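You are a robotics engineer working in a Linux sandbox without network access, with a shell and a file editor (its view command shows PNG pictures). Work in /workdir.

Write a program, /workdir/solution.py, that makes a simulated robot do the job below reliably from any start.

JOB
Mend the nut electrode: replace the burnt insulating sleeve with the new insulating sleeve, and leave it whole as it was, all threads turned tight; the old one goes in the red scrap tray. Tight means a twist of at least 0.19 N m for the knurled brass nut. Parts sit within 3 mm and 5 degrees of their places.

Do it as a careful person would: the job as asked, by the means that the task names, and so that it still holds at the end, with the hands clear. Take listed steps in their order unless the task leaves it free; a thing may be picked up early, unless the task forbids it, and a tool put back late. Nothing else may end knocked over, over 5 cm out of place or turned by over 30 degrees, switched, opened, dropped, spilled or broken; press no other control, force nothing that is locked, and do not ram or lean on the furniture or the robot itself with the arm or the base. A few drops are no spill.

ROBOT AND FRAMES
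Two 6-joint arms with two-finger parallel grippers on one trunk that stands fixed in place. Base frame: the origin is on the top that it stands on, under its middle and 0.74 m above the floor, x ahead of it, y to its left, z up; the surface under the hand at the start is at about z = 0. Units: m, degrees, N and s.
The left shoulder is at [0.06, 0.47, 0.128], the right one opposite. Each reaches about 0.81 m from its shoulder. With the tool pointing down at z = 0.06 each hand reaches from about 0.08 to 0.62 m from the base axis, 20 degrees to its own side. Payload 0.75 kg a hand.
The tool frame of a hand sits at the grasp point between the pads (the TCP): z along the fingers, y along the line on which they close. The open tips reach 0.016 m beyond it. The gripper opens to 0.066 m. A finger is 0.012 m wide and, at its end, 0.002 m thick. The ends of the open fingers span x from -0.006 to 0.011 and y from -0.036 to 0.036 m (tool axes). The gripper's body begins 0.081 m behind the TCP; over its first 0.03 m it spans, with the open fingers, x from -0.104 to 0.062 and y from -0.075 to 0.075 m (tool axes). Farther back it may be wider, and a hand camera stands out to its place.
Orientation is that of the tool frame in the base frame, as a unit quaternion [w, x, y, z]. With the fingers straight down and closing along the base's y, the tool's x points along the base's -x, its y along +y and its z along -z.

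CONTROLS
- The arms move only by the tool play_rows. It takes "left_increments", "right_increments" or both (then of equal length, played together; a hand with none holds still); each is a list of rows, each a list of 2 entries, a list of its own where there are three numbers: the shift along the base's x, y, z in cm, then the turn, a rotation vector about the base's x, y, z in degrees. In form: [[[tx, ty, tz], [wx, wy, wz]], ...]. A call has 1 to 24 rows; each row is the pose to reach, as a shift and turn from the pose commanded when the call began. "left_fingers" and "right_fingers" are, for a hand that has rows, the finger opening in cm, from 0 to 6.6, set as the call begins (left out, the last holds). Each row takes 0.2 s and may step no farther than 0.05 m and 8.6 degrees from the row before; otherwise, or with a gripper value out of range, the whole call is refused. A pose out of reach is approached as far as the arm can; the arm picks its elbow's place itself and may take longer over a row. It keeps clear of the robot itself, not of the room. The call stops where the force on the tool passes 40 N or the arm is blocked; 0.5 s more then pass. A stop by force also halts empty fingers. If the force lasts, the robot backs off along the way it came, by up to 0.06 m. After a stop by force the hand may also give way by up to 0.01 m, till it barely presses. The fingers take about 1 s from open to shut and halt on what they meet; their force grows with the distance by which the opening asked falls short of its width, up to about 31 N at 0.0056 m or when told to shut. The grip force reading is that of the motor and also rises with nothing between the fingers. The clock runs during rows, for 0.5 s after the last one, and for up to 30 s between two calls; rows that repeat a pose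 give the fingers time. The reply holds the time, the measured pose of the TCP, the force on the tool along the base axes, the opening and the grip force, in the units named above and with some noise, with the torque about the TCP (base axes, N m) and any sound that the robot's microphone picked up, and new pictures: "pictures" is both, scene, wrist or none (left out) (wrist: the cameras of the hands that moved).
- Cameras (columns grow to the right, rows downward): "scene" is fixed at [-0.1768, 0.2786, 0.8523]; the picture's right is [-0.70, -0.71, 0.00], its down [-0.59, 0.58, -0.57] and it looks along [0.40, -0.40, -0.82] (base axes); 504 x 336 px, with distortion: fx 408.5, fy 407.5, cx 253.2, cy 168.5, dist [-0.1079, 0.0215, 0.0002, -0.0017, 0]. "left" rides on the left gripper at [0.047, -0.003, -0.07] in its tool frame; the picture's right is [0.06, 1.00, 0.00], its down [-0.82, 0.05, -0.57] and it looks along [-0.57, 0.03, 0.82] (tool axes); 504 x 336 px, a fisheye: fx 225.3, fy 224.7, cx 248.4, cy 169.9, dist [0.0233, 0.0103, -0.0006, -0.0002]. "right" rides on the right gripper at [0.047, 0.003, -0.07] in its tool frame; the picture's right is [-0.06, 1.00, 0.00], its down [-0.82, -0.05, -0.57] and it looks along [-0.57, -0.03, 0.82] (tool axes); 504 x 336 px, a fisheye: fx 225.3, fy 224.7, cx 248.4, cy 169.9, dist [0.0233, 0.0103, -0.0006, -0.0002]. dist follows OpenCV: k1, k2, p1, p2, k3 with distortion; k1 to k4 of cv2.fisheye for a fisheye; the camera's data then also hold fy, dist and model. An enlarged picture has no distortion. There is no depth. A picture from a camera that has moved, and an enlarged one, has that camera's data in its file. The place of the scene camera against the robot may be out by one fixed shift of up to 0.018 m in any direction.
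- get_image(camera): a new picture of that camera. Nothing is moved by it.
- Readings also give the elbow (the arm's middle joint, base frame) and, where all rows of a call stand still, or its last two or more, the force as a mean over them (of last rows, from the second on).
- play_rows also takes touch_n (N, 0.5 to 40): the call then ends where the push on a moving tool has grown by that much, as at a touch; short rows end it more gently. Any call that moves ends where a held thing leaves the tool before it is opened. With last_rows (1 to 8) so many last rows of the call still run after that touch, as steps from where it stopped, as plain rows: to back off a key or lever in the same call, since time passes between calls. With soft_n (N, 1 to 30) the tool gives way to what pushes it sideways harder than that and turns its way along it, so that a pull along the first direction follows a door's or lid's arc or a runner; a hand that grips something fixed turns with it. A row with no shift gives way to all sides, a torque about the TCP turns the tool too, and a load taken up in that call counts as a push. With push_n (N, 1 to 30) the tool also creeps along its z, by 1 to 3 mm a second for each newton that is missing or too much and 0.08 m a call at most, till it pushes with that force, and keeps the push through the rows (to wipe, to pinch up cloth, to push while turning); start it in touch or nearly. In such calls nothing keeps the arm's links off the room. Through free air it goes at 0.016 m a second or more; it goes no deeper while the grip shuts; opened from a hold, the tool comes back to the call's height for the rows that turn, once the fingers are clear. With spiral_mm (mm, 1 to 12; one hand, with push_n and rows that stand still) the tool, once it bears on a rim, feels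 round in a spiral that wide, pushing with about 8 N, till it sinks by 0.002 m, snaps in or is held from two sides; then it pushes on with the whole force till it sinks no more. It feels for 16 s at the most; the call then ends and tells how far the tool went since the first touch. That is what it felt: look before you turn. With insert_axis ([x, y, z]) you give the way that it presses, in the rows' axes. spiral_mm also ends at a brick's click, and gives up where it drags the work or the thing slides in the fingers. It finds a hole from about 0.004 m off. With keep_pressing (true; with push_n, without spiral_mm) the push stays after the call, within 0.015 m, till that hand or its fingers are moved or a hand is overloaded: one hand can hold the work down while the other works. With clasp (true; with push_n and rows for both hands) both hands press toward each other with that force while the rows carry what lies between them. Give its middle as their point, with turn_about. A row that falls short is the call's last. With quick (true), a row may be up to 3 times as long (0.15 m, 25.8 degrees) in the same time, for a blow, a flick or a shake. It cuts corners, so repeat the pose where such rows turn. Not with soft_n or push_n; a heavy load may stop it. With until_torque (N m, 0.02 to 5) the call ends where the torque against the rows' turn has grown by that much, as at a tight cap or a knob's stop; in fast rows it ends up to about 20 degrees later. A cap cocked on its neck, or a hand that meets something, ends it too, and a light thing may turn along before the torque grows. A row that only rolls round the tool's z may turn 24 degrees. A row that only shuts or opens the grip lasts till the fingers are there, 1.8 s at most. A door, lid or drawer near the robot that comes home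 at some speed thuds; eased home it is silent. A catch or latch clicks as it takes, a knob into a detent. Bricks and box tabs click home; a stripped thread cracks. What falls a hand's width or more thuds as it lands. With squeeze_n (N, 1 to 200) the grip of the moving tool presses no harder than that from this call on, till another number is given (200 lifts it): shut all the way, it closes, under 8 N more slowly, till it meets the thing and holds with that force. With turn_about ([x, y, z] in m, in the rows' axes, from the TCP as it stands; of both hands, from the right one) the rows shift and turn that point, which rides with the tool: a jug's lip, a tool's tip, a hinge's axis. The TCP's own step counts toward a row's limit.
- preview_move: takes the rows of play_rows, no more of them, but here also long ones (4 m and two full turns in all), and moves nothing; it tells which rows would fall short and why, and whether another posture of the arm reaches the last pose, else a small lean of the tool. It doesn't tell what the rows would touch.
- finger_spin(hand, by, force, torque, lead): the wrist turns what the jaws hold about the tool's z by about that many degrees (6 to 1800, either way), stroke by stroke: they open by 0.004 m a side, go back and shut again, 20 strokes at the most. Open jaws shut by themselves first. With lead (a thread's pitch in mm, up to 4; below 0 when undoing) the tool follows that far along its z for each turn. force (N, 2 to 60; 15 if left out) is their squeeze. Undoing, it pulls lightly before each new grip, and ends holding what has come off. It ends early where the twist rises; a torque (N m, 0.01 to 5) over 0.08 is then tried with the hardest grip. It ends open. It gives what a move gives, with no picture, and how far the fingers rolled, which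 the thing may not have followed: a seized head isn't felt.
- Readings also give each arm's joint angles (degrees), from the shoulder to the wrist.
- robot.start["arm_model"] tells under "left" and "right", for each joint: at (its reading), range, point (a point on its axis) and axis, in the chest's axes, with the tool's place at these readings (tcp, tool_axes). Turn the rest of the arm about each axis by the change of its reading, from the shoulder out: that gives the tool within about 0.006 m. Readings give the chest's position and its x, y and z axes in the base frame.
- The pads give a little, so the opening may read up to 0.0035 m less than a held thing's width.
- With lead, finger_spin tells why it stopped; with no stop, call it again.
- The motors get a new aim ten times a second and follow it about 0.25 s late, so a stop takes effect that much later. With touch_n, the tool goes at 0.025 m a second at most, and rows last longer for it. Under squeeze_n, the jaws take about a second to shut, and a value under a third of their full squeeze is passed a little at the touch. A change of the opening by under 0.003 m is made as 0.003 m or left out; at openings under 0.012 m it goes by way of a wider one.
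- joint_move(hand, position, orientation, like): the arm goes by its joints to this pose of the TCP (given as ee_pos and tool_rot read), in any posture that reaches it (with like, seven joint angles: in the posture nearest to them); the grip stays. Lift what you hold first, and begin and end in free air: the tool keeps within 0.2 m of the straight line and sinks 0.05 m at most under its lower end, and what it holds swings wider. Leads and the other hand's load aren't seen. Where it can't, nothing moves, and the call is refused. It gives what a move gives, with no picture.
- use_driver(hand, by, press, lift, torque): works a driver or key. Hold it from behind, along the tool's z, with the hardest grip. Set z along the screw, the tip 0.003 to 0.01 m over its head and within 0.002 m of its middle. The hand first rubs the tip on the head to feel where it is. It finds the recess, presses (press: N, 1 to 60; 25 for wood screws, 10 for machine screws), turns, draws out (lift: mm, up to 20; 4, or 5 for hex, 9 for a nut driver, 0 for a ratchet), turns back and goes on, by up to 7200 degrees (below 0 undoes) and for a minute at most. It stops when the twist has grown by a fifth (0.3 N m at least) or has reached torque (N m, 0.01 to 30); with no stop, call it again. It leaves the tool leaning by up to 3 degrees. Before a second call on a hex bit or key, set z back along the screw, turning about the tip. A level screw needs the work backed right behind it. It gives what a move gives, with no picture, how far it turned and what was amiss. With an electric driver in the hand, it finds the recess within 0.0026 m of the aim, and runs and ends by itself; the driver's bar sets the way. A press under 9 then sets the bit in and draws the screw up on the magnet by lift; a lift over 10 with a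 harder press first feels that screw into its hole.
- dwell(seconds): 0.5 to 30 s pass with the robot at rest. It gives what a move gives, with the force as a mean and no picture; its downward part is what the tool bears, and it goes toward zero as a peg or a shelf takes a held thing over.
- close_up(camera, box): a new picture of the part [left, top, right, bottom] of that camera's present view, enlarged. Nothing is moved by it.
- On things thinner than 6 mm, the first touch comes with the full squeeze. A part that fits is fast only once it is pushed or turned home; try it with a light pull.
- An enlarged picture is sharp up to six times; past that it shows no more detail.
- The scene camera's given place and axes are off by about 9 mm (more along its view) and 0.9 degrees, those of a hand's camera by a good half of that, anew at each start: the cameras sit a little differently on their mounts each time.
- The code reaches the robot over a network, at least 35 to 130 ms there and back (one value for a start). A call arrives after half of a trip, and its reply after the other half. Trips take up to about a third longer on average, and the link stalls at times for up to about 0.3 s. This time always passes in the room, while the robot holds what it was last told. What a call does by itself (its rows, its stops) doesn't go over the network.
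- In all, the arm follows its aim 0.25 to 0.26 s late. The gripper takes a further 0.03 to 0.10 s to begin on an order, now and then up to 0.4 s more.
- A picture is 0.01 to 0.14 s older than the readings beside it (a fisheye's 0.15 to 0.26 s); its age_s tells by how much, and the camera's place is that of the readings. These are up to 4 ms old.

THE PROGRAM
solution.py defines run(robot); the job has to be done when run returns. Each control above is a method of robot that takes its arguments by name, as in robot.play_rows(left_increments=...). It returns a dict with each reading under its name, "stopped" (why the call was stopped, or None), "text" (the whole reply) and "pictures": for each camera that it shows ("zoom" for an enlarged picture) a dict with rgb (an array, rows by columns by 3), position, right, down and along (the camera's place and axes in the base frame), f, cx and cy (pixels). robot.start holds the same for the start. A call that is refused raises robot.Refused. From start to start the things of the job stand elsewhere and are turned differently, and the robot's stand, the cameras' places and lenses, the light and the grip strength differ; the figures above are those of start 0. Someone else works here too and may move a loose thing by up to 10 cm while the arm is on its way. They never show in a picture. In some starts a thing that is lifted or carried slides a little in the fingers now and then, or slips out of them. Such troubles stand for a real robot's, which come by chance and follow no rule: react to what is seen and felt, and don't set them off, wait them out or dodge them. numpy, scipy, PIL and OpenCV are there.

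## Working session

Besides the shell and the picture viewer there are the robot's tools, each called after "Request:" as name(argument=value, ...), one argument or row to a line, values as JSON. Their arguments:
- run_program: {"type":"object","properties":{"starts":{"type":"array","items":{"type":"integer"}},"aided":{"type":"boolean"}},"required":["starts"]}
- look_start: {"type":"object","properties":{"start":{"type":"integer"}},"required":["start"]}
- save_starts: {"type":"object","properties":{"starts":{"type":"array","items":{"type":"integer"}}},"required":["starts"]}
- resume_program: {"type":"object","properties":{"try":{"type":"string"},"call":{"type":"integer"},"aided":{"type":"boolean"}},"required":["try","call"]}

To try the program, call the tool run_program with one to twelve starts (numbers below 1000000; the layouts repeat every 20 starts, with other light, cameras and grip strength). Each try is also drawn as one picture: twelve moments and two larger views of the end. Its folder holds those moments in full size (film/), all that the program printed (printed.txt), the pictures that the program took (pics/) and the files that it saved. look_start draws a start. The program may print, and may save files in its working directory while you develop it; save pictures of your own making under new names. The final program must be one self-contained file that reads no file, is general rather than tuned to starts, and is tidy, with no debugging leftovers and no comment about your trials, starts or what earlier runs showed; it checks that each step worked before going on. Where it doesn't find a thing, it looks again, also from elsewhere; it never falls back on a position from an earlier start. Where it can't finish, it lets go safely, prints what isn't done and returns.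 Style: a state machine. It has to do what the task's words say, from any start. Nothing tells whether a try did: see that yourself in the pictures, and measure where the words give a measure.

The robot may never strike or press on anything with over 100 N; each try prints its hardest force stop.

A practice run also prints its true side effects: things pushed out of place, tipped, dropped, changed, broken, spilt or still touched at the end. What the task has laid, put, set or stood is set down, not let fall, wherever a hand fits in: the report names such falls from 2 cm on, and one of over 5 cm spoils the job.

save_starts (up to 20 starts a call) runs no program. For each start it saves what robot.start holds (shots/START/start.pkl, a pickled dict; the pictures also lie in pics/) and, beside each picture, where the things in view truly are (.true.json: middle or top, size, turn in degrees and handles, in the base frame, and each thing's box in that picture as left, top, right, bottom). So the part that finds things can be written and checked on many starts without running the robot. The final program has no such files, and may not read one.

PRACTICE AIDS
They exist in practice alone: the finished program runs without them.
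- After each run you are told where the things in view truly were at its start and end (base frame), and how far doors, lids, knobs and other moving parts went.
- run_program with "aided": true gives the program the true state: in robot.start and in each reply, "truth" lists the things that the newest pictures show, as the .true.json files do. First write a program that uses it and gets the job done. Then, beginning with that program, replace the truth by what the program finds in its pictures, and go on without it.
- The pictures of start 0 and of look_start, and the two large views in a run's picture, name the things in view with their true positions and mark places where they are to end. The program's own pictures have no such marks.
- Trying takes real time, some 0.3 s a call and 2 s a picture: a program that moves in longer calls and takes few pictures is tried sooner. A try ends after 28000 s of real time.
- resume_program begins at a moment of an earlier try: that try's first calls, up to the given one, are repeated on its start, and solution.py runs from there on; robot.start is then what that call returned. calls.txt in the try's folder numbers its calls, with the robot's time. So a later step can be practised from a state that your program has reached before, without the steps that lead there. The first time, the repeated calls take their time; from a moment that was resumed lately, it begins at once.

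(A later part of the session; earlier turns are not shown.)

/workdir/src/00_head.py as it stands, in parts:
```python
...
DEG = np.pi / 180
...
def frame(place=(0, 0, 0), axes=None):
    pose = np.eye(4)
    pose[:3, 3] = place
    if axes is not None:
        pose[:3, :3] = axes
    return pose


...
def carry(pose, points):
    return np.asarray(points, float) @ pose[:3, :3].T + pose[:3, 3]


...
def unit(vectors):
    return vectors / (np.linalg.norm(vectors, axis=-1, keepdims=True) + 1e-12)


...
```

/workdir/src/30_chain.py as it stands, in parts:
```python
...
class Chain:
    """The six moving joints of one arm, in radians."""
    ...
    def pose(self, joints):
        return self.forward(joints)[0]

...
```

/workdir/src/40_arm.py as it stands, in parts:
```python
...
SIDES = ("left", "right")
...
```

```bash
cd /workdir; cat src/20_vision.py src/30_chain.py
```

```text
# ---------------------------------------------------------------- pictures and model fitting

class View:
    """A picture with its lens model and the camera's pose as the robot reads it."""

    def __init__(self, picture):
        self.rgb = np.asarray(picture["rgb"])
        self.size = np.array(self.rgb.shape[1::-1])
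        self.f = np.array([picture["f"], picture.get("fy", picture["f"])], float)
        self.centre = np.array([picture["cx"], picture["cy"]], float)
        self.model = picture.get("model")
        self.dist = np.array(picture.get("dist", ()), float)
        u, _, v = np.linalg.svd(np.array([picture[k] for k in ("right", "down", "along")]).T)
        self.pose = frame(picture["position"], u @ v)
        smooth = cv2.GaussianBlur(self.rgb.astype(np.float32), (0, 0), 0.7)
        red, green, blue = np.log(smooth + 25).transpose(2, 0, 1)
        self.tones = np.dstack([(red + green + blue) / 3, red - blue, 2 * green - red - blue])

    def project(self, points):
        points = np.atleast_2d(points)
        if self.model == "fisheye":
            radius = np.hypot(points[:, 0], points[:, 1]) + 1e-12
            angle = np.arctan2(radius, points[:, 2])
            bent = angle * np.polyval(np.r_[self.dist[::-1], 1], angle ** 2)
            flat = points[:, :2] * (bent / radius)[:, None]
        else:
            flat = points[:, :2] / np.maximum(points[:, 2:], 1e-4)
            if self.model == "radial":
                square = (flat ** 2).sum(1, keepdims=True)
                flat = flat * (1 + self.dist[0] * square + self.dist[1] * square ** 2)
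        return flat * self.f + self.centre

    def rays(self, pixels):
        flat = (np.atleast_2d(pixels) - self.centre) / self.f
        bent = np.linalg.norm(flat, axis=1, keepdims=True) + 1e-12
        factors = {"fisheye": self.dist, "radial": self.dist[:2]}.get(self.model, np.zeros(1))
        plain = bent
        for _ in range(8):
            plain = bent / np.polyval(np.r_[factors[::-1], 1], plain ** 2)
        angle = plain if self.model == "fisheye" else np.arctan(plain)
        return np.c_[flat / bent * np.sin(angle), np.cos(angle)]

    def inside(self, pixels, margin=0):
        return ((pixels >= margin) & (pixels <= self.size - 1 - margin)).all(-1)

    def sample(self, image, pixels):
        pixels = pixels.astype(np.float32)
        return cv2.remap(image, pixels[..., 0], pixels[..., 1], cv2.INTER_LINEAR,
                         borderMode=cv2.BORDER_REPLICATE)


def hidden_by(solids, points):
    """Which points (camera frame) lie behind any of the (shapes, pose) solids."""
    hidden = np.zeros(len(points), bool)
    for shapes, pose in solids:
        back = inverse(pose)
        local = carry(back, points)
        for shape in shapes:
            hidden |= shape.hides(back[:3, 3], local)
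    return hidden


def visible_edges(view, shapes, pose, others, gap=5):
    """The model's visible edge points in the camera frame, with their pixels and normals."""
    spacing = max(gap * np.linalg.norm(pose[:3, 3]) / view.f[0], 0.5 * MM)
    eye = inverse(pose)[:3, 3]
    points, tangents, outward = (np.vstack(p) for p in zip(*(s.outline(eye, spacing) for s in shapes)))
    probes = carry(pose, points + outward * 0.1 * MM)
    points, tangents = carry(pose, points), tangents @ pose[:3, :3].T
    pixels = view.project(points)
    seen = view.inside(pixels, 4) & (points[:, 2] > 0.01)
    seen[seen] = ~hidden_by([(shapes, pose)] + list(others), probes[seen])
    along = unit(view.project(points + tangents * 0.01 * MM) - pixels)
    return points[seen], pixels[seen], along[seen, ::-1] * [1, -1], seen


def edge_offsets(view, pixels, normals, reach):
    """For each point, the offset along its normal of the likeliest edge, and that edge's strength."""
    steps = np.arange(-reach - 1.5, reach + 1.6, 0.5)
    lines = pixels[:, None] + steps[None, :, None] * normals[:, None]
    side = (normals[:, ::-1] * [1, -1])[:, None]
    tones = sum(view.sample(view.tones, lines + k * side) for k in (-1.5, 0, 1.5)) / 3
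    slope = np.linalg.norm(tones[:, 2:] - tones[:, :-2], axis=2)
    before, middle, after = slope[:, :-2], slope[:, 1:-1], slope[:, 2:]
    steps = steps[2:-2]
    peak = (middle >= before) & (middle > after)
    score = peak * np.sqrt(middle) * np.exp(-(steps / reach) ** 2)
    at = np.arange(len(pixels)), score.argmax(1)
    shift = 0.25 * (after[at] - before[at]) / (2 * middle[at] - before[at] - after[at] + 1e-9)
    return steps[at[1]] + np.clip(shift, -0.25, 0.25), middle[at] * peak[at]


def best_shift(view, pixels, normals, reach):
    """The shift in pixels that lays the model's edges best on the picture's, and how well."""
    shrink = max(1.0, reach / 14)
    tones = cv2.GaussianBlur(view.tones, (0, 0), 0.7 * shrink)
    across, down = (cv2.Sobel(tones, cv2.CV_32F, *d, scale=shrink / 8) for d in ((1, 0), (0, 1)))
    xx, xy, yy = (across ** 2).sum(2), (across * down).sum(2), (down ** 2).sum(2)
    field = np.dstack([xx - yy, 2 * xy]) / (xx + yy + 0.02 ** 2)[..., None]
    steps = np.arange(-reach, reach + 0.1, shrink)
    shifts = np.dstack(np.meshgrid(steps, steps)).reshape(-1, 2)
    places = pixels[:, None] + shifts[None]
    doubled = np.c_[normals[:, 0] ** 2 - normals[:, 1] ** 2, 2 * normals[:, 0] * normals[:, 1]]
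    scores = ((view.sample(field, places) * doubled[:, None]).sum(2) * view.inside(places)).mean(0)
    return shifts[scores.argmax()], scores.max()


def spread(shift, tilt, axes=np.eye(3)):
    """The information matrix of a pose known to these shifts and turns along the given axes."""
    scaled = np.kron(np.eye(2), axes) / np.r_[np.ones(3) * shift, np.ones(3) * tilt]
    return scaled @ scaled.T


def pixel_jacobian(view, points, normals, origin):
    here = view.project(points)
    rate = np.stack([((view.project(points + 1e-6 * e) - here) * normals).sum(1) / 1e-6
                     for e in np.eye(3)], axis=1)
    return np.c_[rate, np.cross(points - origin, rate)]


class Fit:
    """A fitted pose, the share of the model's edges that were found, and what they tell of it."""

    def __init__(self, pose, support=0.0, information=np.zeros((6, 6))):
        self.pose, self.support, self.information = pose, support, information


def fit_model(view, shapes, guess, trust, others=(), search=0.0, start=None):
    """Fit a model's edges to a picture. All poses are in the camera frame; trust is the
    information matrix of the guess, and others are the solids that may hide the model."""
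    pose = guess if start is None else start
    scale = view.f[0] / np.linalg.norm(pose[:3, 3])
    if search * scale > 3:
        points, pixels, normals, _ = visible_edges(view, shapes, pose, others)
        if len(points) < 15:
            return Fit(guess)
        shift, _ = best_shift(view, pixels, normals, search * scale)
        middle = points.mean(0)
        ray = view.rays(view.project(middle) + shift)[0]
        pose = shifted(pose, ray * np.linalg.norm(middle) - middle)
    for reach in (10, 7, 5, 4, 3, 2.5, 2, 2):
        points, pixels, normals, _ = visible_edges(view, shapes, pose, others)
        if len(points) < 15:
            return Fit(guess)
        offsets, strength = edge_offsets(view, pixels, normals, reach)
        jacobian = pixel_jacobian(view, points, normals, pose[:3, 3])
        clear = strength ** 2 / (strength ** 2 + 0.04 ** 2) / (0.5 * reach) ** 2
        pull = trust @ step_between(pose, guess)
        step = np.zeros(6)
        for _ in range(4):
            weights = clear / (1 + ((offsets - jacobian @ step) / (0.35 * reach)) ** 2) ** 2
            information = jacobian.T * weights @ jacobian
            step = np.linalg.solve(information + trust, jacobian.T * weights @ offsets + pull)
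        pose = nudged(pose, step)
    found = (np.abs(offsets - jacobian @ step) < 1.2) & (strength > 0.015)
    return Fit(pose, float(found.mean()), information)


# ---------------------------------------------------------------- kinematics

def read_pose(reading, side):
    w, x, y, z = reading[side + "_tool_rot"]
    return frame(reading[side + "_ee_pos"], Rotation.from_quat([x, y, z, w]).as_matrix())


class Chain:
    """The six moving joints of one arm, in radians."""

    def __init__(self, start, side):
        model = start["arm_model"][side]
        self.moving = [i for i, (low, high) in enumerate(model["range"]) if high > low]
        chest = frame(start["chest position"], np.array(start["chest axes"]).T)
        self.zero = np.array(model["at"])[self.moving] * DEG
        self.limits = np.array(model["range"])[self.moving] * DEG
        self.points = carry(chest, np.array(model["point"])[self.moving])
        self.axes = unit(np.array(model["axis"])[self.moving]) @ chest[:3, :3].T
        u, _, v = np.linalg.svd(np.array(model["tool_axes"]).T)
        self.tool = chest @ frame(model["tcp"], u @ v)
        self.shoulder = self.points[1]

    def forward(self, joints):
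        """The tool's pose and its Jacobian."""
        rotations = Rotation.from_rotvec(self.axes * (joints - self.zero)[:, None]).as_matrix()
        pose, points, axes = np.eye(4), [], []
        for rotation, point, axis in zip(rotations, self.points, self.axes):
            points.append(carry(pose, point))
            axes.append(pose[:3, :3] @ axis)
            pose = pose @ frame(point - rotation @ point, rotation)
        pose = pose @ self.tool
        return pose, np.c_[np.cross(axes, pose[:3, 3] - np.array(points)), axes].T

    def pose(self, joints):
        return self.forward(joints)[0]

    def solve(self, pose, joints):
        """The joints near the given ones that put the tool there, or None."""
        for _ in range(60):
            here, jacobian = self.forward(joints)
            error = step_between(here, pose)
            if np.abs(error).max() < 1e-6:
                return joints
            step = np.linalg.solve(jacobian.T @ jacobian + 1e-6 * np.eye(6), jacobian.T @ error)
            joints = joints + step / max(1.0, np.abs(step).max() / 0.4)
            joints[2] = max(joints[2], self.limits[2, 0])
        return None

    def best_joints(self, pose, joints):
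        """The joints that agree best with a rounded pose reading and rounded joint readings."""
        weights = np.r_[[1 / (0.02 * MM)] * 3, [1 / (0.04 * DEG)] * 9]
        best = joints
        for _ in range(2):
            here, jacobian = self.forward(best)
            best = best + np.linalg.lstsq(np.vstack([jacobian, np.eye(6)]) * weights[:, None],
                                          np.r_[step_between(here, pose), joints - best] * weights)[0]
        return best
```

```bash
cd /workdir; cat src/40_arm.py dev/logger.py dev/e3.py dev/common.py dev/show.py
```

```text
# ---------------------------------------------------------------- arms

SIDES = ("left", "right")


class Trouble(Exception):
    """A step did not work."""


def pointing_down(place, yaw):
    """The tool pose with the fingers down and the hand camera looking along this heading."""
    return frame(place, turn(UP * yaw) @ np.diag([-1.0, 1.0, -1.0]))


def heading(tool):
    return np.arctan2(-tool[1, 0], -tool[0, 0])


class Calibration:
    """A Kalman filter for each arm's joint offsets and camera mount and the electrode's place."""

    def __init__(self):
        arm = np.r_[np.array([1, 0.7, 0.7, 3, 3, 3]) * DEG, [4 * MM] * 3, [0.4 * DEG] * 3]
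        self.state = np.zeros(27)
        self.covariance = np.diag(np.r_[arm, arm, 0.03, 0.03, 20 * DEG] ** 2)

    @property
    def electrode(self):
        return frame(np.r_[self.state[24:26], 0], turn(UP * self.state[26]))

    def linearise(self, predict):
        """The pose that predict() gives, and its Jacobian by the state."""
        pose, state, columns = predict(), self.state, []
        for nudge in np.eye(len(state)) * 1e-6:
            self.state = state + nudge
            columns.append(step_between(pose, predict()) / 1e-6)
        self.state = state
        return pose, np.array(columns).T

    def update(self, predict, fit):
        floor = np.linalg.inv(spread(0.1 * MM, 0.04 * DEG))
        noise = np.linalg.inv(fit.information / 9 + spread(0.1, 1)) + floor
        before = self.state
        for _ in range(3):
            pose, jacobian = self.linearise(predict)
            gain = self.covariance @ jacobian.T @ np.linalg.inv(
                jacobian @ self.covariance @ jacobian.T + noise)
            self.state = before + gain @ (step_between(pose, fit.pose) + jacobian @ (self.state - before))
        self.covariance = self.covariance - gain @ jacobian @ self.covariance


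class Arm:
    """One arm, moved in true coordinates, with its joints' friction allowed for."""

    def __init__(self, robot, side, calibration):
        self.robot, self.side, self.calibration = robot, side, calibration
        self.slot = 12 * SIDES.index(side)
        self.chain = Chain(robot.start, side)
        self.lens = View(robot.start["pictures"][side])
        self.given_mount = inverse(read_pose(robot.start, side)) @ self.lens.pose
        self.joints = self.chain.zero
        self.take(robot.start)
        self.aim = self.joints
        self.friction = np.array([0.3, 0.8, 0.7, 0.1, 0.1, 0.35]) * DEG
        self.sag = np.zeros(6)

    def take(self, reply):
        self.reply = reply
        near = np.array(reply[self.side + "_joint angles"])[self.chain.moving] * DEG
        self.joints = self.chain.best_joints(read_pose(reply, self.side), near)
        self.opening = reply[self.side + "_gripper_width"]

    @property
    def offsets(self):
        return self.calibration.state[self.slot:self.slot + 6]

    @property
    def mount(self):
        error = self.calibration.state[self.slot + 6:self.slot + 12]
        return self.given_mount @ frame(error[:3], turn(error[3:]))

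    @property
    def tool(self):
        return self.chain.pose(self.joints + self.offsets)

    @property
    def camera(self):
        return self.tool @ self.mount

    def joints_for(self, pose, near=None):
        """The joint readings that truly put the tool there, or None if it is out of reach."""
        joints = self.chain.solve(pose, (self.joints if near is None else near) + self.offsets)
        if joints is None:
            return None
        joints = joints - self.offsets
        spare = np.array([3, 3, 10, 3, 2, 3]) * DEG
        low, high = self.chain.limits.T
        return joints if (joints > low + spare).all() and (joints < high - spare).all() else None

    def play(self, aims, fingers=None, **options):
        """Command these joint aims, one to a row. Returns why the robot stopped, or None."""
        for first in range(0, len(aims), 24):
            part = aims[first:first + 24]
            origin = self.chain.pose(self.aim)
            steps = [step_between(origin, self.chain.pose(aim)) for aim in part]
            options[self.side + "_increments"] = [[(s[:3] * 100).tolist(), (s[3:] / DEG).tolist()]
                                                  for s in steps]
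            if fingers is not None:
                options[self.side + "_fingers"] = fingers * 100
            reply = self.robot.play_rows(**options)
            self.take(reply)
            self.aim = part[-1]
            if reply["stopped"] or "out of reach" in reply["text"]:
                self.aim = self.joints
                return reply["stopped"] or "out of reach"
        return None

    def anchor(self):
        """Make the commanded pose a known one. In free air only."""
        pose = self.chain.pose(self.joints)
        x, y, z, w = Rotation.from_matrix(pose[:3, :3]).as_quat()
        self.aim = self.joints
        self.take(self.robot.joint_move(hand=self.side, position=pose[:3, 3].tolist(),
                                        orientation=[w, x, y, z]))

    def move(self, goal, pace=0.025, rest=1, **options):
        """Go straight to a tool pose, at so many metres a row."""
        start = self.tool
        step = step_between(start, goal)
        count = int(1 + max(np.linalg.norm(step[:3]) / pace, np.linalg.norm(step[3:]) / (5.5 * DEG)))
        shares = np.arange(1, count + 1) / count
        shares = shares - 0.3 * np.sin(2 * np.pi * shares) / (2 * np.pi)
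        joints, held, lag, aims = self.joints, self.joints, self.aim - self.joints, []
        for share in shares:
            joints = self.joints_for(nudged(start, step * share), joints)
            if joints is None:
                raise Trouble(f"the {self.side} hand can't reach {goal[:3, 3].round(3)}")
            moving = np.abs(joints - held) > 0.05 * DEG
            lag = np.where(moving, self.sag + self.friction * np.sign(joints - held), lag)
            held = np.where(moving, joints, held)
            aims.append(joints + lag)
        return self.play(aims + aims[-1:] * rest, **options)

    def grip(self, opening, **options):
        return self.play([self.aim] * 3, opening, **options)

    def zoom(self, points, margin=6):
        """An enlarged picture from the hand camera that holds these points."""
        pixels = self.lens.project(carry(inverse(self.camera), points))
        low = np.clip(pixels.min(0) - margin, 0, self.lens.size - 40)
        high = np.clip(pixels.max(0) + margin, low + 40, self.lens.size)
        reply = self.robot.close_up(camera=self.side, box=[int(v) for v in np.r_[low, high]])
        return View(reply["pictures"]["zoom"])

    def fingers_seen(self):
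        return finger_shapes(self.opening), inverse(self.mount)


import pickle, time, traceback
np.set_printoptions(precision=2, suppress=True, linewidth=170)
LOG=[]
class Logged:
    def __init__(s,robot):
        s._r=robot; s.start=robot.start; s.Refused=robot.Refused; s.note={}; s.arms={}; s.truth={}
        LOG.append(('start',{},robot.start,{})); s.see(robot.start)
    def see(s,r):
        for t in r.get('truth',[]): s.truth[t['name']]=t
    def __getattr__(s,name):
        f=getattr(s._r,name)
        def g(**k):
            pre={h:dict(camera=a.camera,tool=a.tool,mount=a.mount,joints=a.joints,aim=a.aim,opening=a.opening) for h,a in s.arms.items()}
            r=f(**k); s.see(r)
            LOG.append((name,k,r,dict(pre,note=dict(s.note),E=s.arms['left'].calibration.electrode if s.arms else None)))
            return r
        return g
def extra(r): return [l for l in r['text'].split('\n') if not any(l.startswith(a) for a in ('time','left_','right_','chest','left joints','right joints','stops so','hardest'))]
def mmdeg(v): return np.r_[v[:3]*1000,v[3:]/DEG]
def run(robot):
    robot=Logged(robot); t0=time.time()
    try: experiment(robot)
    except Exception: traceback.print_exc(file=__import__('sys').stdout)
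    pickle.dump(LOG,open('log.pkl','wb')); print('real time',round(time.time()-t0))
def box_pts(c,hx,hy,z0,z1): return [np.r_[c[:2],0]+[a*hx,b*hy,z] for a in(-1,1) for b in (-1,1) for z in (z0,z1)]
def see_fingers(arm):
    v=arm.zoom(carry(arm.tool,[[x,y*(arm.opening/2+0.012),z] for x,z in((0.01,0.018),(-0.01,-0.005)) for y in(-1,1)]),14)
    sh,g=arm.fingers_seen()
    f=max((fit_model(v,sh,g,spread(5*MM,0.4*DEG),search=0.012,start=shifted(g,unit(g[:3,3])*d*MM)) for d in (-6,-3,0,3,6)),key=lambda f:f.support)
    arm.calibration.update(lambda:inverse(arm.mount),f)
    print('fingers',f.support,mmdeg(step_between(g,f.pose)))
def see_base(arm,top,search=0.004,hide=()):
    cal=arm.calibration; E=cal.electrode
    v=arm.zoom(box_pts(E[:3,3],0.047,0.062,0,0.012)+box_pts(E[:3,3],0.02,0.02,0.07,0.11),6+search*1000)
    pred=lambda:inverse(arm.camera)@cal.electrode
    g=pred(); oth=[arm.fingers_seen()]
    f=fit_model(v,BASE,g,spread(0.01,2*DEG),oth+[(s,g@frame([0,0,z])) for s,z in top],search=search)
    f=fit_model(v,BASE,g,spread(0.01,2*DEG),oth+[(s,f.pose@frame([0,0,z])) for s,z in top],start=f.pose)
    print('base',round(f.support,2),mmdeg(step_between(g,f.pose)))
    if f.support>0.6:
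        cal.covariance[arm.slot:arm.slot+6,arm.slot:arm.slot+6]+=np.eye(6)*(0.02*DEG)**2
        cal.update(pred,f)
def settle(arm,goal,n=3,**k):
    for i in range(n):
        arm.move(goal,**k); e=mmdeg(step_between(goal,arm.tool))
        print('  err',e,'lag',(arm.aim-arm.joints)/DEG)
        if np.abs(e[:2]).max()<0.6 and abs(e[2])<1.5: break
def experiment(robot):
    cal=Calibration(); L,R=[Arm(robot,s,cal) for s in SIDES]; robot.arms={'left':L,'right':R}
    cal.state[24:26]=robot.truth['copper head']['centre'][:2]
    for a in (L,R):
        a.anchor(); print(extra(a.reply),(a.aim-a.joints)/DEG)
    R.move(pointing_down([0.28,-0.2,0.25],45*DEG))
    TOP=[(RING,0.080),(HEAD,0.070),(PIN,0.068)]
    E=lambda z,yaw=-67,d=(0,0):pointing_down(cal.electrode[:3,3]+[d[0],d[1],z],yaw*DEG)
    L.move(E(0.19,0),fingers=0.04); see_fingers(L)
    see_base(L,TOP,0.015)
    L.move(E(0.17,-90),fingers=0.066); see_base(L,TOP,0.008)
    L.move(E(0.15,-30)); see_base(L,TOP)
    print(cal.state[:6]/DEG,mmdeg(cal.state[6:12]),cal.state[24:]*[1000,1000,57])
    def G(z,yaw=-67,d=(0,0)): return E(z,yaw,d)@frame([-0.0035,0,0])
    settle(L,G(0.125)); see_base(L,TOP)
    settle(L,G(0.0995),pace=0.005)
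    robot.note={'ring':'pre'}; see_base(L,TOP)
    L.grip(0.0); L.grip(0.0); print(L.opening,L.reply['left_finger_force'],extra(L.reply))
    L.move(G(0.16),pace=0.006); robot.note={'ring':'held'}
    L.zoom(carry(L.tool,box_pts([0,0],0.03,0.035,0.0,0.02))); print(robot.truth['white spatter ring'])
    L.move(G(0.16,d=(-0.09,0.09)))
    L.move(G(0.03,d=(-0.09,0.09)))
    L.move(G(0.0185,d=(-0.09,0.09)),pace=0.003); print(mmdeg(step_between(G(0.0185,d=(-0.09,0.09)),L.tool)))
    L.grip(0.066); L.move(G(0.06,d=(-0.09,0.09))); robot.note={'ring':'parked'}
    L.zoom(box_pts(cal.electrode[:3,3]+[-0.09,0.09,0],0.03,0.03,0,0.013)); print(robot.truth['white spatter ring'])
    L.move(G(0.16,d=(-0.09,0.09)));L.move(G(0.15))
    TOP=[([Lathe([(0,0),(22,0),(22,20),(0,20)])],0.060),(HEAD,0.070),(PIN,0.068)]
    robot.note={'state':'nut'}; see_base(L,TOP)
    settle(L,G(0.11),pace=0.01); see_base(L,TOP)
    L.zoom(box_pts(cal.electrode[:3,3],0.024,0.024,0.05,0.11))
    settle(L,G(0.082),pace=0.005)
    L.zoom(box_pts(cal.electrode[:3,3],0.024,0.024,0.05,0.11))
    print('calls',len(LOG)-1)
    for i in range(3):
        r=robot.finger_spin(hand='left',by=-360,force=20,lead=-2.0); L.take(r); print(r['text'] if i==0 else extra(r),r['stopped'],L.opening,L.tool[:3,3]*1000)
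        L.zoom(box_pts(cal.electrode[:3,3],0.024,0.024,0.05,0.11)); print(robot.truth['knurled brass nut'])
        if L.opening<0.046: break
import glob,pickle,sys
for _f in sorted(glob.glob('/workdir/src/*.py')): exec(compile(open(_f).read(),_f,'exec'))
np.set_printoptions(precision=3, suppress=True, linewidth=170)
def draw(view,items,scale=2,others=()):
    im=cv2.resize(view.rgb[:,:,::-1],None,fx=scale,fy=scale,interpolation=cv2.INTER_CUBIC)
    for i,(shapes,pose) in enumerate(items):
        _,px,n,_=visible_edges(view,shapes,pose,[x for j,x in enumerate(items) if j!=i]+list(others),gap=4)
        for p in (px+0.5)*scale-0.5: cv2.circle(im,(int(p[0]*16),int(p[1]*16)),12,[(0,255,0),(255,0,255),(0,0,255),(255,255,0),(255,0,0)][i%5],-1,cv2.LINE_AA,4)
    return im
def grid(ims,cols,out='/tmp/a.png',size=None):
    if size: ims=[cv2.resize(i,None,fx=size/max(i.shape[:2]),fy=size/max(i.shape[:2]),interpolation=cv2.INTER_AREA) for i in ims]
    H=max(i.shape[0] for i in ims); W=max(i.shape[1] for i in ims)
    ims=[cv2.copyMakeBorder(i,0,H-i.shape[0],0,W-i.shape[1],0) for i in ims]
    while len(ims)%cols: ims.append(ims[0]*0)
    cv2.imwrite(out,np.vstack([np.hstack(ims[i:i+cols]) for i in range(0,len(ims),cols)]))
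def calibrate(build,P,free,obs,iters=(5,4,3,2.5,2,2),sig=1.0):
    """obs: list of dict(view, pose, trust, others, [key]); joint fit of shape parameters and poses"""
    P=dict(P); P0=dict(P)
    for reach in iters:
        n=len(free); H=np.eye(n)/sig**2; g=np.array([(P0[k]-P[k])/sig**2 for k in free]); keep=[]; rs=[]
        for o in obs:
            v=o['view']; b=(lambda Q:build(Q,o)); oth=o.get('others',[])
            pts,px,nr,seen=visible_edges(v,b(P),o['pose'],oth)
            off,st=edge_offsets(v,px,nr,reach)
            J=pixel_jacobian(v,pts,nr,o['pose'][:3,3])
            sp=max(5*np.linalg.norm(o['pose'][:3,3])/v.f[0],0.5*MM); eye=inverse(o['pose'])[:3,3]
            S=[]
            for k in free:
                for e in (1e-5,-1e-5):
                    Q=dict(P); Q[k]+=e
                    q=np.vstack([s.outline(eye,sp)[0] for s in b(Q)])
                    if len(q)==len(seen): break
                S.append(((v.project(carry(o['pose'],q[seen]))-px)*nr).sum(1)/e)
            S=np.array(S).T
            w=st**2/(st**2+0.04**2)/(1+(off/(0.35*reach))**2)**2/(0.5*reach)**2
            A=J.T*w@J+o['trust']; B=J.T*w@S; a=J.T*w@off+o['trust']@step_between(o['pose'],o.setdefault('guess',o['pose']))
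            Ai=np.linalg.inv(A); H+=S.T*w@S-B.T@Ai@B; g+=S.T*w@off-B.T@Ai@a; keep.append((Ai,B,a))
            rs.append(np.mean((np.abs(off)<1.2)&(st>0.015))); o['support']=rs[-1]
        d=np.linalg.solve(H,g)
        for k,x in zip(free,d): P[k]+=x
        for o,(Ai,B,a) in zip(obs,keep): o['pose']=nudged(o['pose'],Ai@(a-B@d))
        print('reach',reach,'support %.3f min %.3f'%(np.mean(rs),min(rs)))
    sd=np.sqrt(np.diag(np.linalg.inv(H)))
    print({k:(round(float(P[k]),2),round(float(s),2)) for k,s in zip(free,sd)})
    return P
exec(open('/workdir/dev/common.py').read())
run=sys.argv[1]; L=pickle.load(open(f'/workdir/runs/{run}/log.pkl','rb'))
a,b=int(sys.argv[2]),int(sys.argv[3]); size=int(sys.argv[4]) if len(sys.argv)>4 else 378
ims=[]
for i,(n,k,r,c) in enumerate(L):
    if a<=i<=b and i>0:
        for nm,p in r.get('pictures',{}).items():
            im=p['rgb'][:,:,::-1].copy(); cv2.putText(im,str(i),(5,25),0,0.9,(0,255,255),2); ims.append(im)
grid(ims,max(1,1512//size),size=size)
```

View /workdir/start0/pics/000_scene.png

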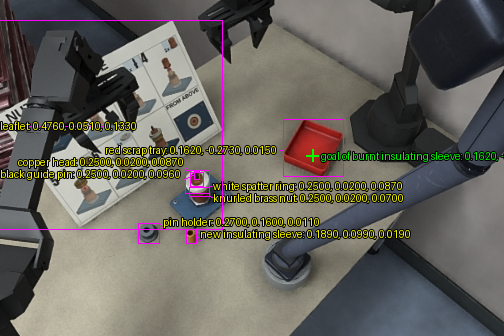

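```bash
cd /workdir; cat runs/007_start2/printed.txt | head -100; cat dev/e4.py; cat dev/t3.py; cat runs/005_start0/printed.txt | head -80
```

```text
joint 3 [ 0.01  0.13  0.44  0.52  0.59  0.52  0.61  0.38  0.34  0.11  0.16 -0.11 -0.1  -0.42 -0.37 -0.41 -0.54 -0.6 ] others move [0.12 0.11 0.16 1.2  0.6  0.46]
joint 4 [ 0.    0.25  0.24  0.06  0.35  0.44  0.55  0.36  0.42  0.45  0.14  0.12 -0.05  0.04 -0.66 -0.55 -0.55 -0.57] others move [0.09 0.08 0.12 0.28 1.21 0.48]
joint 0 [-0.1  -0.   -0.03 -0.02  0.19  0.19  0.23  0.26  0.26  0.28  0.26  0.26  0.27  0.15 -0.01 -0.02 -0.21 -0.21] others move [0.49 0.06 0.1  0.32 0.61 0.45]
joint 1 [0.92 0.92 1.36 1.8  2.04 2.41 2.4  2.41 2.4  2.39 2.25 2.07 1.39 1.27 1.13 0.56 0.2  0.  ] others move [0.1  2.41 0.08 0.23 0.44 0.48]
joint 2 [ 0.71  0.92  0.99  1.09  1.62  1.73  1.92  1.89  1.93  1.3   1.26  0.56  0.57  0.15  0.08  0.02 -0.54 -0.86] others move [0.08 0.14 2.79 0.24 0.59 0.6 ]
1 1 [ 3.06  2.77 -2.28  2.78  2.87  3.17] [-0.03 -0.49 -0.95  0.28 -0.01 -0.44]
1 0 [-2.95 -1.55  2.15 -2.78 -2.87 -3.34] [-0.08 -1.94 -0.1   0.06 -0.14 -0.09]
1 -1 [-3.02 -3.04  3.08 -3.04 -3.12 -2.71] [-0.06 -1.9  -0.18  0.1  -0.03 -0.39]
1 0 [ 2.89  1.63 -2.35  2.98  3.08  3.12] [ 0.05 -0.53 -0.83  0.12 -0.11 -0.51]
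4 1 [ 2.74  2.99 -2.89  3.04  2.92  2.71] [ 0.31 -0.52 -0.94  0.08 -0.04 -0.22]
4 0 [-2.36 -1.58  2.28 -3.03 -3.02 -2.91] [-0.32 -1.94 -0.21  0.11 -0.01 -0.31]
4 -1 [-3.08 -3.17  3.13 -2.83 -3.11 -3.21] [-0.25 -1.77 -0.34 -0.06  0.09 -0.1 ]
4 0 [ 2.47  1.61 -2.23  2.62  2.94  3.11] [ 0.28 -0.38 -1.12  0.32  0.15 -0.21]
4 1 [ 2.96  3.01 -3.1   3.2   3.17  3.01] [ 0.32 -0.39 -1.01  0.12 -0.02 -0.22]
4 0 [-2.39 -1.27  1.75 -3.01 -2.84 -2.88] [-0.29 -2.12  0.23  0.13 -0.18 -0.34]
4 -1 [-2.96 -3.09  3.08 -2.84 -2.82 -2.81] [-0.33 -2.04  0.15 -0.04 -0.36 -0.54]
4 0 [ 2.41  1.46 -1.89  2.94  2.59  2.59] [ 0.26 -0.5  -0.96  0.02  0.05 -0.13]
4 1 [ 3.02  2.97 -2.89  2.94  3.05  3.26] [ 0.24 -0.46 -1.07  0.09 -0.   -0.39]
4 0 [-2.42 -1.68  2.27 -3.05 -3.16 -2.97] [-0.35 -1.78 -0.34  0.13  0.16 -0.42]
4 -1 [-3.06 -2.97  2.88 -2.81 -2.8  -3.  ] [-0.28 -1.81 -0.22 -0.06 -0.04 -0.42]
4 0 [ 2.48  1.65 -2.29  2.67  3.01  2.71] [ 0.24 -0.46 -0.93  0.27 -0.06 -0.13]
12 1 [ 2.85  3.12 -3.    3.21  2.96  3.13] [ 0.39 -0.58 -0.93  0.07 -0.02 -0.26]
12 0 [-2.24 -1.81  2.48 -2.99 -3.09 -3.06] [-0.37 -1.77 -0.41  0.06  0.07 -0.21]
12 -1 [-3.11 -2.89  2.65 -2.76 -2.76 -2.8 ] [-0.26 -1.88 -0.06 -0.19 -0.18 -0.41]
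12 0 [ 2.44  1.74 -2.34  2.47  2.93  2.96] [ 0.3  -0.62 -0.72  0.34 -0.11 -0.38]
real time 83
def experiment(robot):
    cal=Calibration(); L,R=[Arm(robot,s,cal) for s in SIDES]; robot.arms={'left':L,'right':R}
    for a in (L,R):
        a.anchor(); a.friction=np.zeros(6)
    R.move(pointing_down([0.28,-0.25,0.25],45*DEG))
    q=L.joints_for(pointing_down([0.2,0.0,0.19],-67*DEG))
    W=np.r_[0,0,0,0,0,2*DEG]
    def to(q,n=1):
        a=L.aim; j0=L.joints
        L.play([a+(q-a)*(i+1)/n+W*((n-i)%2) for i in range(n)]+[q])
        return (L.joints-j0)/DEG,(L.aim-L.joints)/DEG
    to(q,20)
    for j in (3,4,0,1,2):
        out=[]
        for d in list(range(1,7))+list(range(5,-7,-1)):
            qq=q.copy(); qq[j]+=d*(0.3 if j in(1,2) else 0.1)*DEG
            to(qq); out.append((L.joints-q)/DEG)
        out=np.array(out); print('joint',j,out[:,j],'others move',np.ptp(out,axis=0))
        to(q)
    for n in (1,4,4,4,12):
        for s in (1,0,-1,0):
            print(n,s,*to(q+s*np.array([1,1,-1,1,1,1])*3*DEG,n))
import pickle, numpy as np, cv2,sys
from scipy.optimize import least_squares
from scipy.spatial.transform import Rotation as Rot
np.set_printoptions(precision=4, suppress=True, linewidth=160)
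def axes(p):
    U,_,V=np.linalg.svd(np.array([p['right'],p['down'],p['along']]).T); return U@V
def screws(rgb):
    im=cv2.GaussianBlur(rgb.astype(np.float32),(0,0),0.8)
    b=(im[...,2]-im[...,0])/(im.sum(2)+20)
    m=(b>0.06).astype(np.uint8)
    cs,hi=cv2.findContours(m,cv2.RETR_CCOMP,cv2.CHAIN_APPROX_NONE)
    out=[]
    for c,hh in zip(cs,hi[0]):
        if hh[3]>=0 and 80<cv2.contourArea(c)<2500:
            (cx,cy),(a,bb),_=cv2.fitEllipse(c)
            # dark socket centroid
            mm=np.zeros(m.shape,np.uint8); cv2.ellipse(mm,((cx,cy),(a*0.72,bb*0.72),_),1,-1)
            g=im.sum(2); v=g[mm>0]; lo,hi2=np.percentile(v,[10,85])
            w=np.clip((hi2-g)/(hi2-lo)*2-0.5,0,1)*mm
            ys,xs=np.nonzero(w)
            out.append((np.average(xs,weights=w[ys,xs]),np.average(ys,weights=w[ys,xs]),cx,cy,max(a,bb)))
    return np.array(out)
L=pickle.load(open('runs/004_start8/log.pkl','rb'))
E=np.array([0.25,0.02,0])
obs=[]
for i,(n,k,r,c) in enumerate(L):
    if n=='close_up' and k['tag']=='plate':
        z=r['pictures']['zoom']; s=screws(z['rgb']); R=axes(z); t=z['position']
        if len(s)<3: continue
        P=np.array([[a*0.035,b*0.05,0.014] for a,b in((1,1),(1,-1),(-1,-1),(-1,1))])
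        q=(P+E-t)@R; u=q[:,:2]/q[:,2:]*z['f']+[z['cx'],z['cy']]
        d=s[:,:2].mean(0)
        idx=[np.argmin(np.linalg.norm(u-p[:2],axis=1)) for p in s]
        if len(set(idx))<len(idx): continue
        obs.append((i,k['camera'],z,R,t,s,idx,L[i-1][2][k['camera']+'_joint angles']))
print(len(obs),[len(o[5]) for o in obs])
sg=np.array(((1,1),(1,-1),(-1,-1),(-1,1)))
def res(x):
    out=[]
    for j,(i,h,z,R,t,s,idx,_) in enumerate(obs):
        v=x[3+6*j:9+6*j]; P=np.c_[sg*x[:2],np.ones(4)*0.014][idx]+E
        q=(P-t-v[3:])@(Rot.from_rotvec(v[:3]).as_matrix()@R); u=q[:,:2]/q[:,2:]*z['f']+[z['cx'],z['cy']]
        out+=list((u-s[:,:2]).ravel()); out+=list(v[3:]*5)+list(v[:3]*0.5)
    return np.array(out+[x[2]])
x=least_squares(res,np.r_[0.035,0.05,0,np.zeros(6*len(obs))],x_scale=0.01).x
print(x[:2],np.abs(res(x)).max())
for j,o in enumerate(obs):
    v=x[3+6*j:9+6*j]; print(o[0],o[1],len(o[5]),np.round(np.degrees(v[:3]),2),np.round(v[3:]*1000,1),o[7])
[] [ 0.09 -0.26 -0.19 -0.04  0.13  0.08]
[] [ 0.09 -0.25 -0.22 -0.12  0.08  0.05]
fingers 1.0 [ 1.56 -0.94 -2.53 -0.23 -0.26  0.58]
base 1.0 [ 2.73  9.6   8.09 -2.83  2.06  0.  ]
base 0.95 [0.94 0.27 0.5  0.02 0.61 0.62]
base 0.97 [-0.31  0.44 -0.07 -0.06  0.16  0.01]
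[-0.05 -0.19  0.05  3.37 -0.33 -3.01] [-1.53  0.97  2.52  0.    0.03 -0.53] [243.72  12.03  -2.05]
  err [ -2.18   3.15 -15.68   1.98   0.78   0.01] lag [ 0.2  -0.51 -0.16  0.11 -0.07 -0.47]
  err [ -0.67   2.74 -13.28   1.6    0.6   -0.09] lag [-0.27 -1.91 -1.42  0.15  0.06 -0.23]
  err [ -0.86   1.92 -11.72   1.3    0.79   0.06] lag [-0.18 -1.85 -1.21 -0.09  0.16  0.41]
base 0.96 [-0.17 -0.39  0.25 -0.03  0.09  0.09]
  err [ 0.15  3.78 -5.6   0.92  0.34 -0.06] lag [ 0.47 -1.04  0.   -0.07 -0.15  0.57]
  err [ 0.35  1.81 -4.71  0.49  0.07  0.1 ] lag [ 0.37 -1.04 -1.22  0.05  0.13  0.29]
  err [-0.76  2.09 -3.85  0.57  0.43  0.09] lag [ 0.38 -1.01 -1.1  -0.09  0.02 -0.32]
base 0.96 [-0.15 -0.03 -0.26  0.03  0.03  0.07]
0.0507 30.7 []
{'name': 'white spatter ring', 'centre': [0.251, 0.019, 0.14], 'size': [0.052, 0.052, 0.013], 'yaw': -90.0, 'tilt': 1, 'foot_top_z': [0.133, 0.147]}
[-2.55  6.51 -1.38  1.65  0.45 -0.44]
{'name': 'white spatter ring', 'centre': [0.158, 0.115, 0.007], 'size': [0.052, 0.052, 0.013], 'yaw': -90.0, 'tilt': 0, 'foot_top_z': [0.0, 0.013]}
base 0.97 [ 0.16 -0.18 -0.04  0.16  0.09  0.04]
  err [-3.36  3.53 -5.89  0.96  0.39  0.  ] lag [-0.51 -0.83 -0.4   0.09 -0.01 -0.55]
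  err [-2.06  1.82 -2.27  0.64  0.32 -0.13] lag [-0.42 -0.92 -1.    0.03 -0.22 -0.33]
  err [-0.56  0.73 -0.09  0.3  -0.02 -0.2 ] lag [-0.38 -0.82 -0.69  0.03 -0.36 -0.22]
base 0.96 [ 0.15  0.15  0.05  0.01 -0.01  0.06]
  err [ -2.06   4.56 -14.86   1.72   0.65  -0.01] lag [-0.34 -0.32 -0.35  0.13  0.22 -0.38]
  err [ -0.56   2.33 -11.01   1.29   0.64  -0.14] lag [-0.25 -1.94 -0.93  0.02  0.03 -0.12]
  err [  0.15   0.84 -10.31   0.92   0.47  -0.14] lag [ 0.39 -1.94 -0.78 -0.2   0.1   0.61]
calls 40
time: 91.2
left_ee_pos: [0.2605, 0.0098, 0.0558]
left_tool_rot: [0.021, 0.392, 0.92, 0.021]
left_wrist_force: [0.3, -1.6, 0.1]
left_mean force: [0.27, -1.31, 0.01]
left_torque: [0.06, -0.02, -0.01]
left_gripper_width: 0.066
left_finger_force: 0.1
left_joint angles: [67.8, 33.5, 0.0, 73.9, -3.6, 72.6, 22.7]
left_elbow: [0.1411, 0.2698, 0.345]
right_ee_pos: [0.2765, -0.2019, 0.2447]
right_tool_rot: [-0.01, -0.388, 0.921, -0.006]
right_wrist_force: [-0.1, 0.9, 0.7]
right_mean force: [0.23, 0.29, 0.12]
right_torque: [0.01, 0.0, -0.05]
right_gripper_width: 0.066
right_finger_force: 0.1
right_joint angles: [51.1, -1.9, 0.0, 89.1, 0.0, 94.1, 5.3]
right_elbow: [0.091, -0.432, 0.43]
chest position: [-0.0001, -0.0001, 0.1281]
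chest axes: [[1.0, 0.0, 0.0], [0.0, 1.0, 0.0], [0.0, 0.0, 1.0]]
fingers rolled: -18.0
strokes: 2
stopped: it turns too hard, or the strokes slip, at about 1.25 N m it turns too hard, or the strokes slip, at about 1.25 N m 0.066 [250.56   4.59  57.03]
{'name': 'knurled brass nut', 'centre': [0.25, 0.02, 0.07], 'size': [0.044, 0.044, 0.02], 'yaw': -90.0, 'tilt': 0, 'foot_top_z': [0.06, 0.08]}
['fingers rolled: -42.0', 'strokes: 2', 'stopped: the grip shut on nothing'] the grip shut on nothing 0.0 [285.69   1.75  52.58]
{'name': 'knurled brass nut', 'centre': [0.25, 0.02, 0.07], 'size': [0.044, 0.044, 0.02], 'yaw': -89.0, 'tilt': 0, 'foot_top_z': [0.06, 0.08]}
real time 105
```

```bash
cd /workdir; cat > dev/l1.py <<'EOF'
exec(open('/workdir/dev/common.py').read())
rows=[]
for run in sys.argv[1:]:
    L=pickle.load(open(f'runs/{run}/log.pkl','rb'))
    ch={s:Chain(L[0][2],s) for s in SIDES}
    for i in range(1,len(L)-1):
        n,k,r,c=L[i]
        if n!='play_rows' or r['stopped'] or 'out of reach' in r['text']: continue
        for s in SIDES:
            if s+'_increments' not in k: continue
            a,b=c[s],L[i+1][3][s]
            q=b['joints']; C=ch[s]
            rot=Rotation.from_rotvec(C.axes*(q-C.zero)[:,None]).as_matrix(); P=np.eye(4); pts=[]
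            for R,p in zip(rot,C.points): pts.append(carry(P,p)); P=P@frame(p-R@p,R)
            u=unit(np.r_[(pts[4]-pts[1])[:2],0]); d=[(p-pts[1])@u for p in (pts[2],pts[4],C.pose(q)[:3,3])]
            rows.append((run,s,q/DEG,(q-a['joints'])/DEG,(b['aim']-q)/DEG,d))
for j in (1,2):
  for sg in (1,-1):
    X=[(r[0],r[1],r[5],r[4][j]) for r in rows if r[3][j]*sg>1.0]
    print('joint',j,sg,len(X))
    seen={}
    for x in X: seen.setdefault((x[0],x[1],round(x[2][0]*25)/25,round(x[2][1]*25)/25),[]).append(x[3])
    for k,v in seen.items(): print('   ',k,len(v),np.round(np.mean(v),2))
print(ch['left'].points,ch['left'].axes,ch['left'].limits/DEG,ch['left'].zero/DEG,ch['left'].tool)
EOF
python3 dev/l1.py 005_start0 006_start0 006_start2 007_start2
```

```text
joint 1 1 50
    ('005_start0', 'left', 0.2, 0.48) 2 -0.38
    ('005_start0', 'left', 0.2, 0.52) 2 -0.41
    ('005_start0', 'left', 0.16, 0.4) 1 -0.27
    ('006_start0', 'left', 0.2, 0.48) 6 -0.37
    ('006_start0', 'left', 0.2, 0.52) 4 -0.36
    ('006_start0', 'left', 0.0, 0.28) 8 0.03
    ('006_start2', 'left', 0.2, 0.48) 5 -0.53
    ('006_start2', 'left', 0.2, 0.52) 4 -0.45
    ('006_start2', 'left', 0.0, 0.32) 1 -0.27
    ('006_start2', 'left', 0.0, 0.28) 7 -0.07
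    ('007_start2', 'left', 0.2, 0.48) 5 -0.48
    ('007_start2', 'left', 0.2, 0.52) 5 -0.49
joint 1 -1 50
    ('005_start0', 'right', 0.04, 0.36) 1 -1.42
    ('005_start0', 'left', 0.08, 0.4) 2 -1.53
    ('005_start0', 'left', 0.12, 0.4) 1 -1.48
    ('006_start0', 'right', 0.0, 0.32) 1 -1.3
    ('006_start0', 'left', 0.2, 0.48) 6 -1.62
    ('006_start0', 'left', 0.2, 0.52) 1 -2.38
    ('006_start0', 'left', 0.0, 0.28) 9 -0.95
    ('006_start2', 'right', 0.0, 0.32) 1 -1.05
    ('006_start2', 'left', 0.2, 0.48) 8 -1.96
    ('006_start2', 'left', 0.0, 0.28) 9 -0.99
    ('007_start2', 'right', 0.0, 0.32) 1 -1.12
    ('007_start2', 'left', 0.2, 0.48) 10 -1.9
joint 2 1 60
    ('005_start0', 'right', 0.04, 0.36) 1 0.12
    ('005_start0', 'left', 0.2, 0.48) 6 -0.47
    ('005_start0', 'left', 0.2, 0.52) 1 -0.16
    ('005_start0', 'left', 0.08, 0.4) 1 0.15
    ('005_start0', 'left', 0.16, 0.4) 1 0.14
    ('006_start0', 'right', 0.0, 0.32) 1 0.19
    ('006_start0', 'left', 0.2, 0.48) 6 -0.3
    ('006_start0', 'left', 0.2, 0.52) 3 -0.07
    ('006_start0', 'left', 0.0, 0.28) 9 -0.08
    ('006_start2', 'right', 0.0, 0.32) 1 -0.15
    ('006_start2', 'left', 0.2, 0.48) 7 -0.03
    ('006_start2', 'left', 0.2, 0.52) 2 -0.29
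    ('006_start2', 'left', 0.0, 0.28) 9 -0.03
    ('007_start2', 'right', 0.0, 0.32) 1 -0.12
    ('007_start2', 'left', 0.2, 0.48) 11 -0.15
joint 2 -1 47
    ('005_start0', 'left', 0.2, 0.52) 2 -1.05
    ('005_start0', 'left', 0.12, 0.4) 1 -0.94
    ('005_start0', 'left', 0.08, 0.4) 1 -0.9
    ('006_start0', 'left', 0.2, 0.52) 3 -0.64
    ('006_start0', 'left', 0.2, 0.48) 5 -1.61
    ('006_start0', 'left', 0.0, 0.28) 8 -1.06
    ('006_start2', 'left', 0.2, 0.48) 7 -0.96
    ('006_start2', 'left', 0.2, 0.52) 2 -0.88
    ('006_start2', 'left', 0.0, 0.32) 1 -0.87
    ('006_start2', 'left', 0.0, 0.28) 7 -0.99
    ('007_start2', 'left', 0.2, 0.48) 5 -0.92
    ('007_start2', 'left', 0.2, 0.52) 5 -0.98
[[0.06  0.47  0.08 ]
 [0.06  0.47  0.128]
 [0.129 0.387 0.414]
 [0.255 0.235 0.452]
 [0.317 0.16  0.472]
 [0.316 0.162 0.367]] [[ 0.     0.    -1.   ]
 [ 0.77   0.638  0.   ]
 [ 0.77   0.638  0.   ]
 [-0.626  0.756 -0.192]
 [ 0.77   0.638 -0.002]
 [ 0.016 -0.016  1.   ]] [[-175.  175.]
 [-104.   70.]
 [   2.  178.]
 [-175.  175.]
 [-105.  126.]
 [-175.  175.]] [ 50.35   9.52  69.43   0.12 102.33  50.13] [[-1.     0.004 -0.015  0.314]
 [ 0.004  1.     0.016  0.163]
 [ 0.015  0.016 -1.     0.272]
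 [ 0.     0.     0.     1.   ]]
```

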